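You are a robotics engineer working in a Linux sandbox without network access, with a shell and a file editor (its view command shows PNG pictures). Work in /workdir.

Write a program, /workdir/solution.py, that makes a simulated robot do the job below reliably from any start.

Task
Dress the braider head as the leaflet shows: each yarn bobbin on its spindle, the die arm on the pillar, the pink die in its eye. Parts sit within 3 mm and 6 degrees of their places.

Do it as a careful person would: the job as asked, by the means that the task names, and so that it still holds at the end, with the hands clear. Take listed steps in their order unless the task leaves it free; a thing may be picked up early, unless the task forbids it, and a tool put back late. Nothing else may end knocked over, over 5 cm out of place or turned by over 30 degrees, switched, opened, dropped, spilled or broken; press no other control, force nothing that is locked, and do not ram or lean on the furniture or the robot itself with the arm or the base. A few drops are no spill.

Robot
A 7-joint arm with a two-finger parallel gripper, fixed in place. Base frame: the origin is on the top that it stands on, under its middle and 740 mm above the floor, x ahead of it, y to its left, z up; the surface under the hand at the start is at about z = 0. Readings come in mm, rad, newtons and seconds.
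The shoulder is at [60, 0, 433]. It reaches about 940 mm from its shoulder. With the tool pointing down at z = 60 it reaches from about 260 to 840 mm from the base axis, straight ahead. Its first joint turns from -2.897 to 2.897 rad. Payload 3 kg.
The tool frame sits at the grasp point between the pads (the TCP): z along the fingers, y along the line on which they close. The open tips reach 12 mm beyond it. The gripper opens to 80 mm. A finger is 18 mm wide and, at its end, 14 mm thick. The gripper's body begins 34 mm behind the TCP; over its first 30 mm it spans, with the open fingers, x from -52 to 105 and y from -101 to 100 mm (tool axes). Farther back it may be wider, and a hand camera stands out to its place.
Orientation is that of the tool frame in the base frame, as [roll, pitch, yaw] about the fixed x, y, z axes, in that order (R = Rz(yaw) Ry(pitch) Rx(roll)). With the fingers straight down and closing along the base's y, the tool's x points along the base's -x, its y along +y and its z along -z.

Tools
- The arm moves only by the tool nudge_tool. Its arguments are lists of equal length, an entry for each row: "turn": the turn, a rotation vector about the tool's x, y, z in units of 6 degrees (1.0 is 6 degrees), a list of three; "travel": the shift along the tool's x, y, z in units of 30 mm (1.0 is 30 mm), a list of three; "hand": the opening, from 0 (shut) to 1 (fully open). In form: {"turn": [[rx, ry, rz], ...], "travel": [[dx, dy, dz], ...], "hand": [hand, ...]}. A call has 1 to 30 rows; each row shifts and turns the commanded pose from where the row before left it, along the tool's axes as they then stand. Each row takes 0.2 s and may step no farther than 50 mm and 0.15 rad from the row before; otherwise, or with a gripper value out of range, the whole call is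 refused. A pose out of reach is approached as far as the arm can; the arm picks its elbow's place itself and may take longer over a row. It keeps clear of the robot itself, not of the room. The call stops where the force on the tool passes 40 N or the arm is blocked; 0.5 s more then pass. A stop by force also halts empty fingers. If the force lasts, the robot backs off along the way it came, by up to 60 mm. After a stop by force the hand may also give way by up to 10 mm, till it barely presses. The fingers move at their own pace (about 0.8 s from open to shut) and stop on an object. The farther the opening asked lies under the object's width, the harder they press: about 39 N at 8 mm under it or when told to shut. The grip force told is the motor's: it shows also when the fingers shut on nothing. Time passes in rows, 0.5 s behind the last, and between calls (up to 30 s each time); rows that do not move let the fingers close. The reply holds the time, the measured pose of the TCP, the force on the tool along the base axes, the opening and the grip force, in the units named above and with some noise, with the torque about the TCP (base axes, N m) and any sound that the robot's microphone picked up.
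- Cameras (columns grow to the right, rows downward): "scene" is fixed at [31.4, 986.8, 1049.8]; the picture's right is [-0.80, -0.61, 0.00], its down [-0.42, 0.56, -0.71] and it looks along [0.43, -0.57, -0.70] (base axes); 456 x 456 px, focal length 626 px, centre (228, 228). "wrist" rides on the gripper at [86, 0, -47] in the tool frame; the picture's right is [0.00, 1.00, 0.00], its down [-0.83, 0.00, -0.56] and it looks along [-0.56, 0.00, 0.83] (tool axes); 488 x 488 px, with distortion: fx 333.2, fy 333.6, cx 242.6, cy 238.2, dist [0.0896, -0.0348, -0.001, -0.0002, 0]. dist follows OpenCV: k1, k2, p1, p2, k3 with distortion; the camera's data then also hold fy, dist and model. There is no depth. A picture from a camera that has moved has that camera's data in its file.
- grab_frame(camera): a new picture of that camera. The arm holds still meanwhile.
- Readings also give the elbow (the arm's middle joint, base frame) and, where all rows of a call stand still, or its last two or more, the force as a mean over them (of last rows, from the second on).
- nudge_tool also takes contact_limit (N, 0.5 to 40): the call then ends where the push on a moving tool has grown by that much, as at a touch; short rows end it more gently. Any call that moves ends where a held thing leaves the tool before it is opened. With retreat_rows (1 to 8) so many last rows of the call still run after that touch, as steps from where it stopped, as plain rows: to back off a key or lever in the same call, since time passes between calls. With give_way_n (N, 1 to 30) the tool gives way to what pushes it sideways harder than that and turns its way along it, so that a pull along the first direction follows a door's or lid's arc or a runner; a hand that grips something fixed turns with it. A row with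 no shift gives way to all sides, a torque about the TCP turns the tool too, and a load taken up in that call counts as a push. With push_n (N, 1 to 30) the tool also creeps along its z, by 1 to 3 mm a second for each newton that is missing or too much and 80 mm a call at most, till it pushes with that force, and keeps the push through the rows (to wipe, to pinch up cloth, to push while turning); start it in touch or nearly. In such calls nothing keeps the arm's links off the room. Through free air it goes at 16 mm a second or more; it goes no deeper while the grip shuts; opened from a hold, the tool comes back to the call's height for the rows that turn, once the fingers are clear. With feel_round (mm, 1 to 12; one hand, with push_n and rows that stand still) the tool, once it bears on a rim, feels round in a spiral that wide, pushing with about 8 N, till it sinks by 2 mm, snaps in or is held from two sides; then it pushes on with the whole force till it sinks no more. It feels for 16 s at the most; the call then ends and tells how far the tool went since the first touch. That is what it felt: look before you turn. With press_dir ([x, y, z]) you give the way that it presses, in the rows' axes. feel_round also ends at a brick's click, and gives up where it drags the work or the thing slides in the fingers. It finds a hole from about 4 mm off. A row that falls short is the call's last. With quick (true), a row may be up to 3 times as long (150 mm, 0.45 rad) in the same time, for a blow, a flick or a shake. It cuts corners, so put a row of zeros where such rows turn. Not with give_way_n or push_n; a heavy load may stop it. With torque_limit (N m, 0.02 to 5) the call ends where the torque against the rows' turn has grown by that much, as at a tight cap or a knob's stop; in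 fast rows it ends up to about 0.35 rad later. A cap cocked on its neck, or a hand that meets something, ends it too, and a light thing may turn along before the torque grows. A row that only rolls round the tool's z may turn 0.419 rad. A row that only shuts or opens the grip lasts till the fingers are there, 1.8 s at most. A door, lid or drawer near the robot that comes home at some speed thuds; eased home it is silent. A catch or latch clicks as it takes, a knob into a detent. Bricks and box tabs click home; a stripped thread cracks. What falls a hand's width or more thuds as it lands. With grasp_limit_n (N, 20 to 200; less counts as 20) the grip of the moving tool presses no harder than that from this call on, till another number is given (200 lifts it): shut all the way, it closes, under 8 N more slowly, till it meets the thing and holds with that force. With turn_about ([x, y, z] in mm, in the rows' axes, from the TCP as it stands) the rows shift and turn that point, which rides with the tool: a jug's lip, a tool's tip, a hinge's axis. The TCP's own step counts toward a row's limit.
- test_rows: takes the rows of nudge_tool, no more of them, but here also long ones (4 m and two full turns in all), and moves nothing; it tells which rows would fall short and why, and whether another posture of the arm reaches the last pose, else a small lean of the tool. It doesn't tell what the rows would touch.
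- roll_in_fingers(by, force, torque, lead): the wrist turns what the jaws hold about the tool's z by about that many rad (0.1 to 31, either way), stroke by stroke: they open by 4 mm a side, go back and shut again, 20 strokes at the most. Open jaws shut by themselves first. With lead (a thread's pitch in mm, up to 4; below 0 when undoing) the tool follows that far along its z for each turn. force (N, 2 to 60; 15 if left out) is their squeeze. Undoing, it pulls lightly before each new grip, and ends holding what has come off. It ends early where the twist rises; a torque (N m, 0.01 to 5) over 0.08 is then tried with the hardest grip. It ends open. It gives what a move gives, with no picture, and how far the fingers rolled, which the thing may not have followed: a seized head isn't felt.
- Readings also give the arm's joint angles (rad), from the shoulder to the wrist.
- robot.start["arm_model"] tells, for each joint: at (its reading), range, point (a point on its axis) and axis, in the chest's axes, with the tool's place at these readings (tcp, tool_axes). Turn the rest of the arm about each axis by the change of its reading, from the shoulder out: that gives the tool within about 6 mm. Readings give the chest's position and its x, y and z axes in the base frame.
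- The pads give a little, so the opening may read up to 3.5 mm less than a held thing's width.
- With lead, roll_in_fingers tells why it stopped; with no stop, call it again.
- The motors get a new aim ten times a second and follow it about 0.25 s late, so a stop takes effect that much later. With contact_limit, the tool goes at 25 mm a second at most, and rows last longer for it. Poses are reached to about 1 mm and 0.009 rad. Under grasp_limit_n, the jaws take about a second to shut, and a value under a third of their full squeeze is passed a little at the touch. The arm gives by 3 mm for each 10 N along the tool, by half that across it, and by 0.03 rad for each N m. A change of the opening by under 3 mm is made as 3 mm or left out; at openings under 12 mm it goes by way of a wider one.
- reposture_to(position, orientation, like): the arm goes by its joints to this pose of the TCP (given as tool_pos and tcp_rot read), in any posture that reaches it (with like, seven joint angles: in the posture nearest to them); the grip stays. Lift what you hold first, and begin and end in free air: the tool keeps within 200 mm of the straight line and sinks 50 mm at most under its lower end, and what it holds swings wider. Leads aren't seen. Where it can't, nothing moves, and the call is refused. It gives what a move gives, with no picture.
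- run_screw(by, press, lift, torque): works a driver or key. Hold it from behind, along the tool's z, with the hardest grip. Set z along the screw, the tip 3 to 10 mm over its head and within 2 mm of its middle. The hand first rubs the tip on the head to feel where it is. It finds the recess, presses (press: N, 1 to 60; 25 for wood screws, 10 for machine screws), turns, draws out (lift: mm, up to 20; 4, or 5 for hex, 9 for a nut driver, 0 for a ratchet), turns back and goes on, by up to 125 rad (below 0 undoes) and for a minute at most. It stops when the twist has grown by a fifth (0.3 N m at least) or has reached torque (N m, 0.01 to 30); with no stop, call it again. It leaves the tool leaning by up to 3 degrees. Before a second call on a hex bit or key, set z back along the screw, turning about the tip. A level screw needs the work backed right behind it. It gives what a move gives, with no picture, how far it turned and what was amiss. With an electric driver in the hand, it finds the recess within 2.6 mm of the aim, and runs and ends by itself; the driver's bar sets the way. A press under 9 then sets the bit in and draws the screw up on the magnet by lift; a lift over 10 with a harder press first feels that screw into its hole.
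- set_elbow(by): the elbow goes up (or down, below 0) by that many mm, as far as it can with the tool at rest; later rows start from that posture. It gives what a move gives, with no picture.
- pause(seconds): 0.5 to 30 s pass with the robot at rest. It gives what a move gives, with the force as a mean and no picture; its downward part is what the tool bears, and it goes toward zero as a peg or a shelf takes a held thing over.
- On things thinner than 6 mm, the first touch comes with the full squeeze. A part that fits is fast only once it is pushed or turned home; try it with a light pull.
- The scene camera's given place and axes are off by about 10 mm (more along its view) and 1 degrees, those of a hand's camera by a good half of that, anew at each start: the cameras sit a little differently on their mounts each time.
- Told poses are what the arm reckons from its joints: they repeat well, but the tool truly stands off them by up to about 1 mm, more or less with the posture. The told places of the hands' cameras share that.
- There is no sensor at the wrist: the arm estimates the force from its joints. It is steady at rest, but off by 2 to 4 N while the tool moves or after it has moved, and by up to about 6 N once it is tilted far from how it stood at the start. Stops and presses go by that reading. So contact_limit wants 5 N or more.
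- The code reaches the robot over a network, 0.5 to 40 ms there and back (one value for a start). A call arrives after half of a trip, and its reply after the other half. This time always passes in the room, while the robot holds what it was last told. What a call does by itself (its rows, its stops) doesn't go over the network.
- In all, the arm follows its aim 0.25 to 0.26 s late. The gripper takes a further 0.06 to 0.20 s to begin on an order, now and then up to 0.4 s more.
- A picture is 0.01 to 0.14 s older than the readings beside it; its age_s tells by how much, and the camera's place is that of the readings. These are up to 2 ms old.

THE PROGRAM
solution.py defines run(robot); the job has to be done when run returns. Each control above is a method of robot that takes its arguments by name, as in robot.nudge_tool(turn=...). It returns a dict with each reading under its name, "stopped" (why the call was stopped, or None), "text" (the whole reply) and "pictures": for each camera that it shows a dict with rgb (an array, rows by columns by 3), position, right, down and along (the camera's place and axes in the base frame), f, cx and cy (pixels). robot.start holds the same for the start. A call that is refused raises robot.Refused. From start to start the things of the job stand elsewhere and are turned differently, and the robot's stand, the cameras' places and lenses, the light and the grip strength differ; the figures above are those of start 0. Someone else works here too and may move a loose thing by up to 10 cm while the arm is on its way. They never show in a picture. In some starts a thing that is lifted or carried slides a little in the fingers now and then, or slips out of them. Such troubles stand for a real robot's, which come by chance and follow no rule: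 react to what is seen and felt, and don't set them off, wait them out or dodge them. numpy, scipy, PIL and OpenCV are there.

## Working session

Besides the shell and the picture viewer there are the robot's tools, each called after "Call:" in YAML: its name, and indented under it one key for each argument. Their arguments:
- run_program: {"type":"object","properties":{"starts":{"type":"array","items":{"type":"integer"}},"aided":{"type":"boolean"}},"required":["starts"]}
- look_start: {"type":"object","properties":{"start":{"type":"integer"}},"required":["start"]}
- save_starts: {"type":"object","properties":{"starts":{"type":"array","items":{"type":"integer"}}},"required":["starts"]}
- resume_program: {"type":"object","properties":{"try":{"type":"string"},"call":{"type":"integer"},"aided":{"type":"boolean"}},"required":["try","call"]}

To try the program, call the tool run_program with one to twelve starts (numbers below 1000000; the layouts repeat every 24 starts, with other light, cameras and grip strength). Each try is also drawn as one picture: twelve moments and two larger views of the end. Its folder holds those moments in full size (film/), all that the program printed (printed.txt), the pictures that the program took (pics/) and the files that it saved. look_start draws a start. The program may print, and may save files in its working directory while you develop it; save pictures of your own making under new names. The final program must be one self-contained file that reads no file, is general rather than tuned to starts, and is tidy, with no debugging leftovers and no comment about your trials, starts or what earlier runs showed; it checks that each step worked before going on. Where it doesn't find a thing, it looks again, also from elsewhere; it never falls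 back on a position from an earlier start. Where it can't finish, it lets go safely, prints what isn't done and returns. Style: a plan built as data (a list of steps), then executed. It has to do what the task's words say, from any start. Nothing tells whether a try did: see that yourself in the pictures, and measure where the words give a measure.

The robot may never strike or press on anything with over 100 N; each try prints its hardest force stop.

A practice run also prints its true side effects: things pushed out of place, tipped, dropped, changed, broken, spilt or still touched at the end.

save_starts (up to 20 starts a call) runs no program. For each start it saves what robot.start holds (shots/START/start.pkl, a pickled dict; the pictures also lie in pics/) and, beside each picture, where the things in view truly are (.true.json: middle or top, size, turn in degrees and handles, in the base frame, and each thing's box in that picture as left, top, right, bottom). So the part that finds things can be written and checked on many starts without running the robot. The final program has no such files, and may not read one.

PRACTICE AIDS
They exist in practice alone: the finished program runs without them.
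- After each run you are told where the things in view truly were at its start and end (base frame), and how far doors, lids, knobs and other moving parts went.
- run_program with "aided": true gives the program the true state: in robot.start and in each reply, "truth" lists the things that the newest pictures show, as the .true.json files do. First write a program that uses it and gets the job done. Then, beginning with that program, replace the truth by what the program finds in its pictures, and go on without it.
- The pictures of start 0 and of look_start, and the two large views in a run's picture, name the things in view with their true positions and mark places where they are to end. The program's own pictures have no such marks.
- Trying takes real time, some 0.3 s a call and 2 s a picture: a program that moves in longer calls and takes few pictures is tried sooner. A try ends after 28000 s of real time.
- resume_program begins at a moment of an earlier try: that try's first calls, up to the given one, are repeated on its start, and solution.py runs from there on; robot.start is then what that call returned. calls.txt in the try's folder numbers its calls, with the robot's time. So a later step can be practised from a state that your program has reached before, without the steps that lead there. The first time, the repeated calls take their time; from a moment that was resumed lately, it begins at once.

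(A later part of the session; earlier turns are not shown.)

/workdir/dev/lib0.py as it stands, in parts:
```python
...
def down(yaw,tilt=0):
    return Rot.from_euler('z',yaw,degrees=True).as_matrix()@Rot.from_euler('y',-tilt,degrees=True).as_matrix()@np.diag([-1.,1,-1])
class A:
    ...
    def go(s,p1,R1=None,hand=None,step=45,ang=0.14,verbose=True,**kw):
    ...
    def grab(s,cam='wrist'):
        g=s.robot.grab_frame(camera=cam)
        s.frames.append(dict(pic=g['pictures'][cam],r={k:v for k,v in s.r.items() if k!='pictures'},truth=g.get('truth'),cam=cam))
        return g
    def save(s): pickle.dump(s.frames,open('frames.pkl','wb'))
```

View /tmp/a.png

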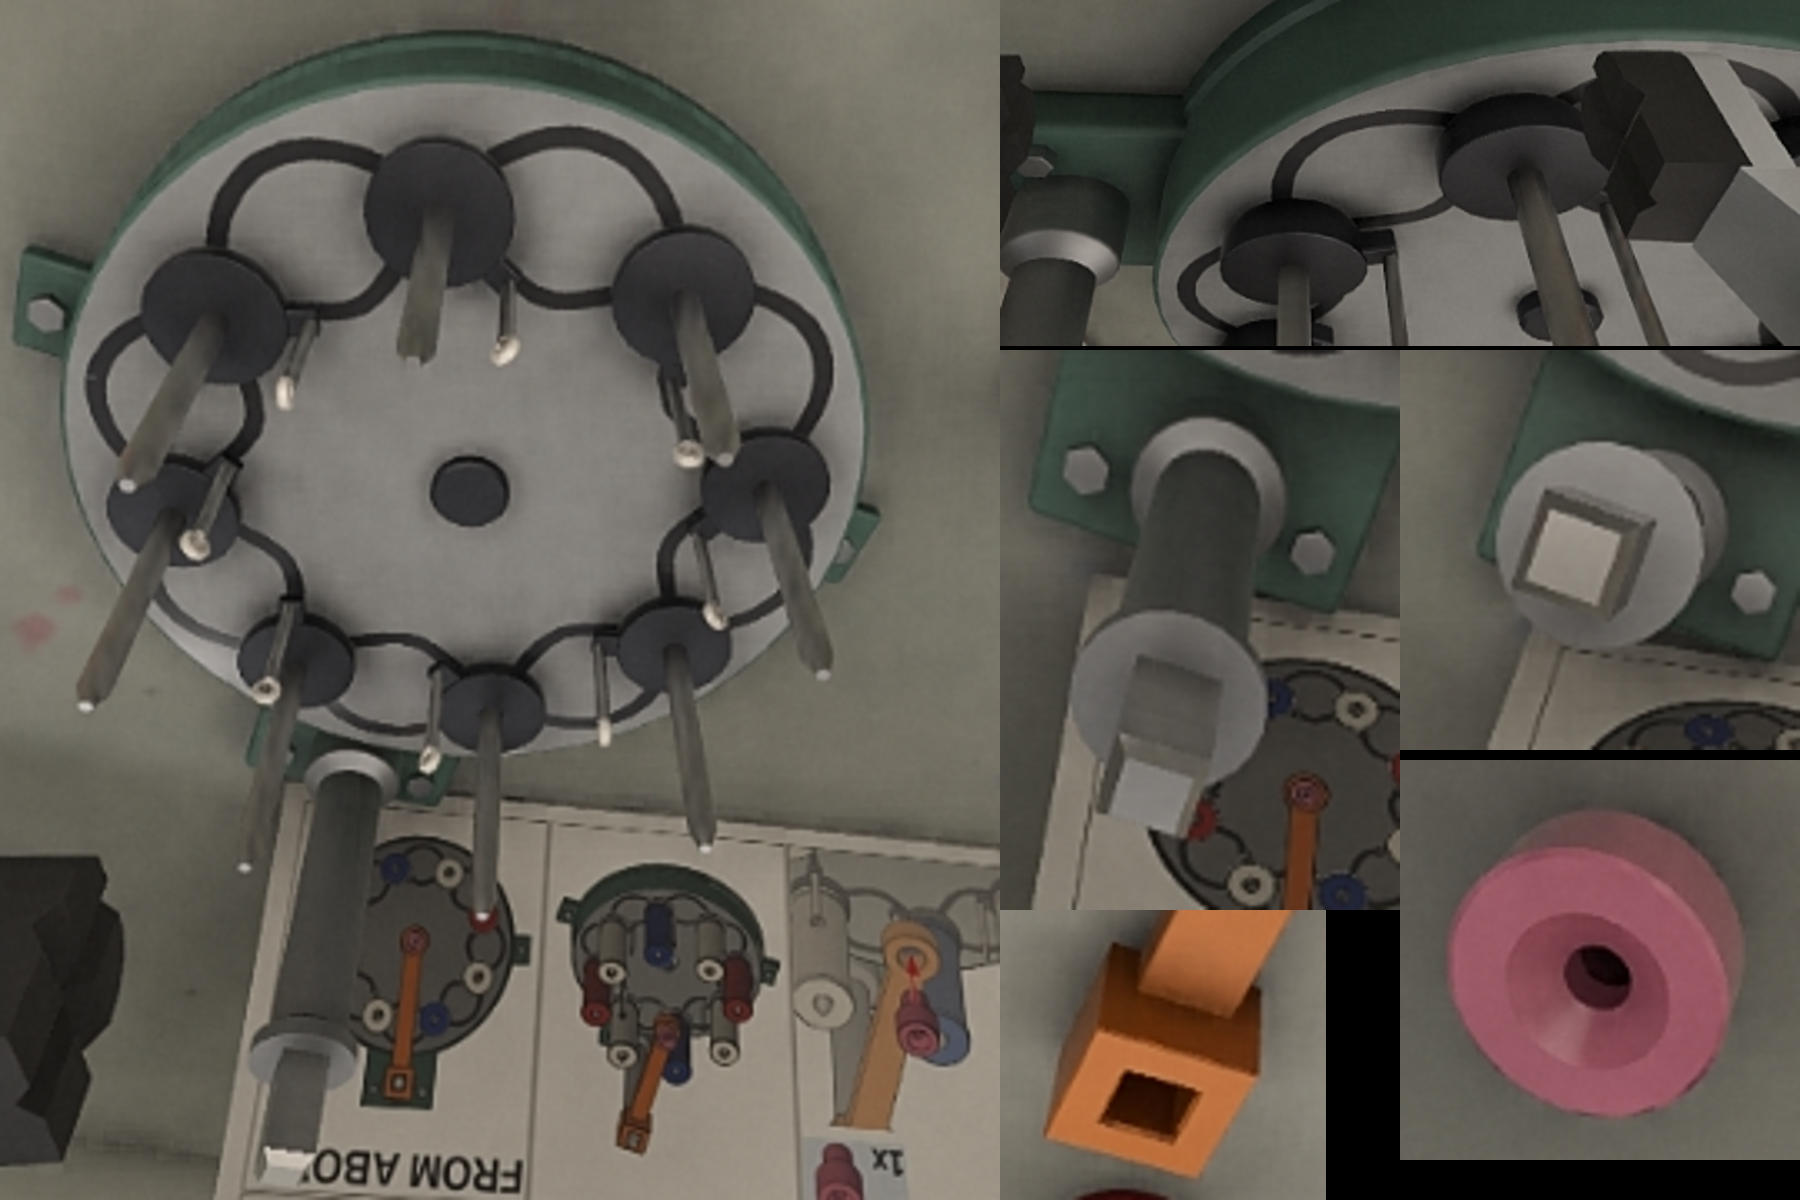

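```bash
cd /workdir; cat > dev/geo.py <<'EOF'
import numpy as np, pickle, cv2
from scipy.spatial.transform import Rotation as Rot
from scipy.optimize import least_squares
from scipy import ndimage as ndi
np.set_printoptions(precision=3,suppress=True,linewidth=170)
def cam(pic,c=np.zeros(6)):
    R=np.array([pic['right'],pic['down'],pic['along']]).T
    u,_,vt=np.linalg.svd(R);R=u@vt
    return np.array(pic['position'])+R@c[:3], R@Rot.from_rotvec(c[3:6]).as_matrix()
def proj(pic,P,c=np.zeros(6),k=(1,0,0,0)):
    p,R=cam(pic,c); q=(np.asarray(P,float)-p)@R
    x,y=q[...,0]/q[...,2],q[...,1]/q[...,2]
    d=pic.get('dist',np.zeros(5)); r2=x*x+y*y; g=1+(d[0]+k[3])*r2+d[1]*r2*r2
    xd=x*g+2*d[2]*x*y+d[3]*(r2+2*x*x); yd=y*g+d[2]*(r2+2*y*y)+2*d[3]*x*y
    return np.stack([pic['f']*k[0]*xd+pic['cx']+k[1],pic.get('fy',pic['f'])*k[0]*yd+pic['cy']+k[2]],-1)
def ray(pic,uv,c=np.zeros(6)):
    p,R=cam(pic,c)
    K=np.array([[pic['f'],0,pic['cx']],[0,pic.get('fy',pic['f']),pic['cy']],[0,0,1]])
    n=cv2.undistortPoints(np.array(uv,float).reshape(-1,1,2),K,np.array(pic.get('dist',np.zeros(5)))).reshape(-1,2)
    return p,np.c_[n,np.ones(len(n))]@R.T
def onplane(pic,uv,z,c=np.zeros(6)):
    p,d=ray(pic,uv,c); return p+d*((z-p[2])/d[:,2:3])
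def tri(obs,c=np.zeros(6)):
    A=np.zeros((3,3));b=np.zeros(3)
    for pic,uv in obs:
        p,d=ray(pic,[uv],c);d=d[0]/np.linalg.norm(d[0]);M=np.eye(3)-np.outer(d,d);A+=M;b+=M@p
    return np.linalg.solve(A,b)
EOF
cat > /tmp/t.py <<'EOF'
import sys; sys.path.insert(0,'dev')
from geo import *
F=[f['pic'] for f in pickle.load(open('runs/004_start1/frames.pkl','rb'))]
cap={0:(236,207),1:(235,211),2:(221,237),3:(217,240),5:(267,226),7:(248,258),12:(270,59),13:(393,247)}
C=tri([(F[k],v) for k,v in cap.items()]);print(C)
tips={0:[(229,63),(329,101),(371,199),(333,295),(242,335),(148,305),(100,212),(133,112)]}
t1=[(0,(371,199)),(1,(353,264)),(3,(202,113)),(5,(284,361)),(7,(119,281))]
T=tri([(F[k],v) for k,v in t1]);print(T,[proj(F[k],T)-v for k,v in t1])
pil=[(11,(192,219)),(12,(194,229)),(13,(239,177))]
P=tri([(F[k],v) for k,v in pil]);print(P)
def dots(pic):
    g=pic['rgb'].astype(np.float32).mean(2)
    return cv2.GaussianBlur(g,(0,0),1.0)-cv2.GaussianBlur(g,(0,0),2.5)
D=[dots(f) for f in F]
x=np.r_[np.zeros(6),C[:2],np.arctan2(*(T-C)[1::-1]),np.hypot(*(T-C)[:2]),T[2],C[2],1,0]
def pts(x):
    a=x[8]+np.arange(8)*np.pi/4
    return np.c_[x[6]+x[9]*np.cos(a),x[7]+x[9]*np.sin(a),np.full(8,x[10])]
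for it,w in enumerate([9,6,4,3,2]):
    obs=[]
    for k in range(11):
        for j,uv in enumerate(proj(F[k],pts(x),x[:6])):
            u,v=np.round(uv).astype(int)
            if not(12<u<476 and 12<v<476):continue
            s=D[k][v-w:v+w+1,u-w:u+w+1];i=np.unravel_index(s.argmax(),s.shape);vv,uu=v-w+i[0],u-w+i[1]
            if s.max()<12: continue
            a,b,c=D[k][vv,uu-1:uu+2];du=(a-c)/(2*(a-2*b+c));a,b,c=D[k][vv-1:vv+2,uu];dv=(a-c)/(2*(a-2*b+c))
            obs.append((k,j,uu+du,vv+dv))
    def res(x):
        P=pts(x);r=[proj(F[k],P[j],x[:6],(x[12],0,0,x[13]))-(u,v) for k,j,u,v in obs]
        r+=[(proj(F[k],[x[6],x[7],x[11]],x[:6])-v)*.3 for k,v in cap.items()]
        return np.r_[np.ravel(r),(x[12]-1)*(1e4 if it<4 else 1),x[13]*(1e4 if it<4 else 1)]
    s=least_squares(res,x,loss='soft_l1',f_scale=.5,x_scale='jac');x=s.x
    print(len(obs),x,np.median(abs(s.fun)))
r=s.fun[:2*len(obs)].reshape(-1,2);ks=np.array([o[0] for o in obs])
for k in range(11): print(k,(ks==k).sum(),np.median(r[ks==k],0),r[ks==k].std(0))
P=tri([(F[k],v) for k,v in pil],x[:6]);print(P,np.hypot(*(P[:2]-x[6:8])),np.degrees(np.arctan2(*(P[:2]-x[6:8])[::-1])),np.degrees(x[8]))
EOF
python /tmp/t.py
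```

```text
[ 211.452 -458.799   35.16 ]
[ 293.067 -425.303  117.26 ] [array([-1.998,  4.234]), array([-0.517, -1.548]), array([-2.23 ,  3.979]), array([-2.526,  5.108]), array([-1.262,  3.472])]
[  65.395 -459.311  172.617]
87 [  -2.851    1.741   -5.968   -0.007    0.009    0.003  210.732 -459.583    0.392   88.985  124.276   42.309    1.      -0.   ] 0.14362581172282773
86 [  -2.814    2.02    -5.677   -0.006    0.009    0.004  210.757 -459.591    0.392   88.908  124.178   42.075    1.      -0.   ] 0.13729763691931396
86 [  -2.803    2.063   -5.082   -0.005    0.009    0.004  210.794 -459.631    0.392   88.728  124.028   41.777    1.      -0.   ] 0.13409888897891165
86 [  -2.803    2.063   -5.082   -0.005    0.009    0.004  210.794 -459.631    0.392   88.728  124.028   41.778    1.      -0.   ] 0.13409606602607482
86 [  -2.799    1.876   -4.006   -0.006    0.009    0.004  210.851 -459.714    0.392   88.229  123.626   41.347    1.005   -0.013] 0.12756234205235728
0 8 [-0.182 -0.351] [0.169 0.142]
1 8 [ 0.109 -0.231] [0.062 0.211]
2 8 [-0.054  0.054] [0.076 0.158]
3 8 [-0.021  0.238] [0.087 0.278]
4 8 [0.045 0.127] [0.163 0.15 ]
5 8 [0.004 0.06 ] [0.131 0.411]
6 8 [-0.141  0.076] [0.201 0.112]
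7 7 [ 0.158 -0.061] [0.332 0.305]
8 7 [ 0.21  -0.235] [0.098 0.225]
9 8 [-0.179  0.179] [0.139 0.17 ]
10 8 [ 0.108 -0.027] [0.076 0.127]
[  63.689 -459.801  175.239] 147.16211364033708 -179.96618113557187 22.434388197676025
```

```bash
cd /workdir; cat >> dev/geo.py <<'EOF'
def rect(pic,x0,y0,nx,ny,s,z,c=np.zeros(6),img=None,M=np.eye(2)):
    gx,gy=np.meshgrid(np.arange(nx)*s,np.arange(ny)*s)
    P=np.stack([x0+M[0,0]*gx+M[0,1]*gy,y0+M[1,0]*gx+M[1,1]*gy,np.full(gx.shape,float(z))],-1)
    uv=proj(pic,P,c).astype(np.float32)
    p,R=cam(pic,c);q=(P-p)@R
    bad=(q[...,2]<=0)|(np.hypot(q[...,0],q[...,1])>1.15*q[...,2]); uv[bad]=-10
    return cv2.remap(pic['rgb'] if img is None else img,uv[...,0],uv[...,1],cv2.INTER_CUBIC)
EOF
cat > /tmp/t.py <<'EOF'
import sys,json; sys.path.insert(0,'dev')
from geo import *
from PIL import Image
def head(pic):
    s=3.;x0,y0=-300,-1000;nx,ny=440,670
    g=np.log(pic['rgb'].astype(np.float32).mean(2)+8)
    G=rect(pic,x0,y0,nx,ny,s,44,img=g); G[G<1]=np.nan
    B=cv2.GaussianBlur(G,(0,0),1.7)
    def sh(I,r,a): return np.roll(I,(-int(round(r*np.sin(a)/s)),-int(round(r*np.cos(a)/s))),(0,1))
    inner=np.median([sh(B,36,a) for a in np.arange(8)*np.pi/4],0)
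    best=[]
    for ph in np.radians(np.arange(0,45,5)):
        sc=0
        for a in ph+np.arange(8)*np.pi/4:
            d=sh(B,88,a)
            sc=sc+np.nan_to_num(np.clip(np.minimum(inner,sh(B,88,a+np.pi/8)+.2)-d,-.3,.5))
        sc=sc+3*np.nan_to_num(np.clip(inner-B,-.3,.4))
        best.append(sc)
    best=np.array(best);i=np.unravel_index(best.argmax(),best.shape)
    m=best.max(0);m2=m.copy();m2[max(0,i[1]-15):i[1]+15,max(0,i[2]-15):i[2]+15]=0
    return x0+i[2]*s,y0+i[1]*s,i[0]*5,best.max(),m2.max()
W=Image.new('RGB',(1950,1400))
out={}
for i in range(12):
    d=pickle.load(open(f'shots/{i}/start.pkl','rb'));pic=d['pictures']['scene']
    h=head(pic)
    f=cv2.GaussianBlur(pic['rgb'].astype(np.float32),(0,0),1);gr=np.log((f[...,1]+5)/(f[...,0]+5))
    sc=[]
    for k in range(8):
        a=np.radians(h[2]+22.5+45*k);u=np.array([np.cos(a),np.sin(a)]);v=np.array([-u[1],u[0]])
        P=np.array([[*(h[:2]+u*p+v*q),10] for p in (135,145,155,165) for q in (-25,-15,15,25)])
        uv=proj(pic,P);sc.append(ndi.map_coordinates(gr,uv.T[::-1],order=1).mean())
    k=np.argmax(sc);a=np.radians(h[2]+22.5+45*k);u=np.array([np.cos(a),np.sin(a)]);v=np.array([-u[1],u[0]])
    H=np.array(h[:2]);T=np.array([u,v])
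    t=json.load(open(f'shots/{i}/pics/000_scene.true.json'))['things']
    P=np.array([T@(np.array(x['centre'][:2])-H) for x in t if 'leaf' not in x['name']])
    out[i]=(h[0],h[1],np.degrees(a))
    print(i,np.array(h),np.degrees(a),np.sort(sc)[-2:],'robot',T@([60,0]-H),'tool',T@(d['tool_pos'][:2]-H),'parts',P.min(0).round(),P.max(0).round(),np.hypot(*P.T).min().round(),[(T@(np.array(x['centre'][:2])-H),(x['yaw']-np.degrees(a))%360) for x in t if 'leaf' in x['name']])
    o=H+u*450+v*650
    W.paste(Image.fromarray(rect(pic,o[0],o[1],650,350,2,0,M=np.array([-v,-u]).T)),(650*(i%3),350*(i//3)))
W.save('/tmp/a.png');pickle.dump(out,open('dev/heads.pkl','wb'))
EOF
python /tmp/t.py
```

```text
0 [426.    167.     20.      5.2     4.005] 267.5 [-0.01   0.037] robot [ 182.806 -358.367] tool [-29.69   97.698] parts [-175. -225.] [220. 479.] 171.0 []
1 [ 249.    -460.      20.       5.2      3.916] 177.5 [-0.011  0.07 ] robot [ 208.885 -451.318] tool [249.535  41.324] parts [-159. -291.] [168. 318.] 129.0 [(array([264.841, 215.758]), np.float64(283.5))]
2 [ 258.    -397.      15.       5.2      3.754] 172.5 [0.08  0.157] robot [ 248.125 -367.759] tool [-60.901  35.858] parts [-202. -384.] [ 58. 370.] 151.0 []
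3 [ 321.   -382.     20.      5.2     3.98] 222.5 [-0.054 -0.   ] robot [ -65.646 -457.969] tool [-156.971  -32.758] parts [-182. -281.] [124. 356.] 173.0 []
4 [486.    143.     15.      5.2     3.454] 262.5 [-0.016  0.033] robot [ 197.381 -403.69 ] tool [19.695 13.587] parts [-182. -270.] [151. 320.] 127.0 [(array([222.72 , 254.246]), np.float64(293.5))]
5 [ 438.    -289.      20.       5.2      3.882] 222.5 [0.075 0.081] robot [  83.445 -468.446] tool [181.25  -45.099] parts [-183. -357.] [ 49. 307.] 185.0 []
6 [465.    179.     20.      5.2     4.532] 267.5 [0.048 0.091] robot [ 196.495 -396.807] tool [-173.959  -39.125] parts [-195. -214.] [108. 364.] 149.0 []
7 [387.    242.     20.      5.2     4.371] 267.5 [-0.026  0.039] robot [ 256.033 -316.133] tool [-118.598  -89.759] parts [-209. -356.] [ 33. 454.] 145.0 []
8 [ 420.    -157.      20.       5.2      4.148] 222.5 [0.045 0.076] robot [ 159.352 -358.965] tool [127.794 123.92 ] parts [-144. -306.] [227. 481.] 145.0 [(array([388.435, 246.28 ]), np.float64(269.5))]
9 [480.    -70.     15.      5.2     3.633] 262.5 [0.013 0.056] robot [ -14.58  -425.544] tool [-334.642  -73.71 ] parts [-241. -252.] [115. 406.] 169.0 []
10 [ 462.    -205.      15.       5.2      4.007] 217.5 [0.051 0.154] robot [ 194.132 -407.36 ] tool [-83.898 -84.862] parts [-170. -451.] [275. 311.] 151.0 []
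11 [513.    164.     15.      5.2     3.905] 352.5 [0.013 0.07 ] robot [-427.718 -221.725] tool [-29.493  -4.286] parts [-280. -194.] [315. 193.] 174.0 []
```

View /tmp/a.png

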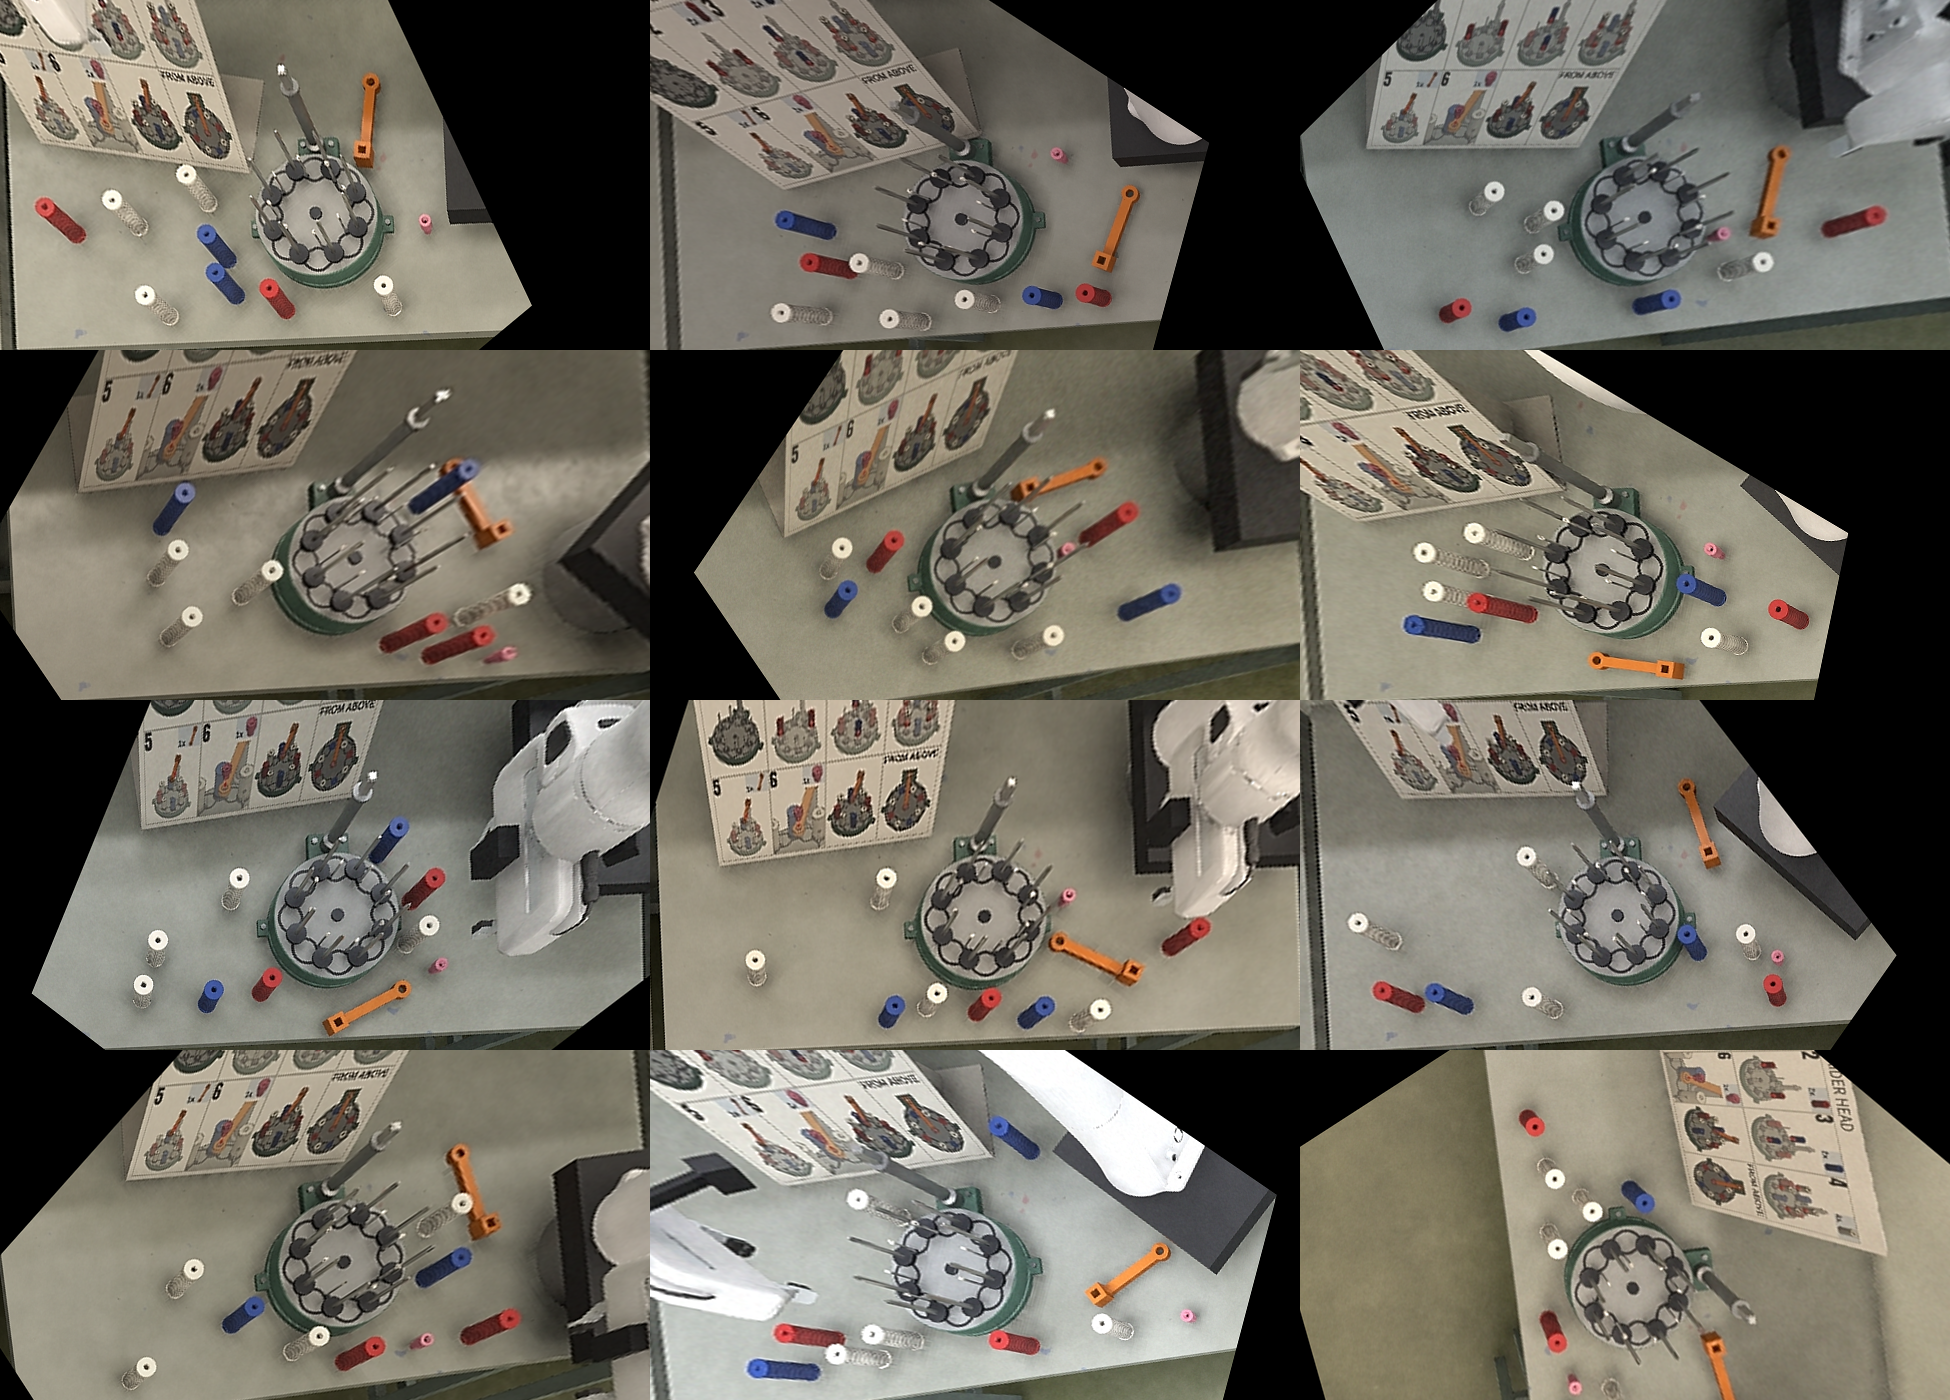

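```bash
cd /workdir; python - <<'EOF'
import pickle
H=pickle.load(open('dev/heads.pkl','rb'))
keys={i:tuple(pickle.load(open(f'shots/{i}/start.pkl','rb'))['tool_pos'][:2]) for i in H}
src=open('dev/lib0.py').read()+f"\nHEADS={ {keys[i]:(float(H[i][0]),float(H[i][1]),i) for i in H} }\n"+'''
def run(robot):
    a=A(robot)
    k=min(HEADS,key=lambda k:np.hypot(k[0]-a.p[0],k[1]-a.p[1]))
    H=np.array([*HEADS[k][:2],60.]); az=np.degrees(np.arctan2(H[1],H[0]-60))
    def look(T,yaw,tilt,z):
        R=down(yaw,tilt); al=R@np.array([-.5,0,.866]); off=R@np.array([86,0,-47.])
        d=(z+off[2]-T[2])/-al[2]
        a.go(np.array(T)-al*d-off,R); a.grab()
    a.go([a.p[0],a.p[1],330])
    for yaw,tilt,z in [(0,-25,330),(-85,-25,285),(-85,0,285),(0,-5,285),(90,0,285),(90,-25,285),(180,-25,285),(180,0,285),(90,-10,400),(0,-10,400)]:
        look(H,az+yaw,tilt,z)
    a.save()
'''
open('solution.py','w').write(src)
EOF
```

```text
(no output)
```

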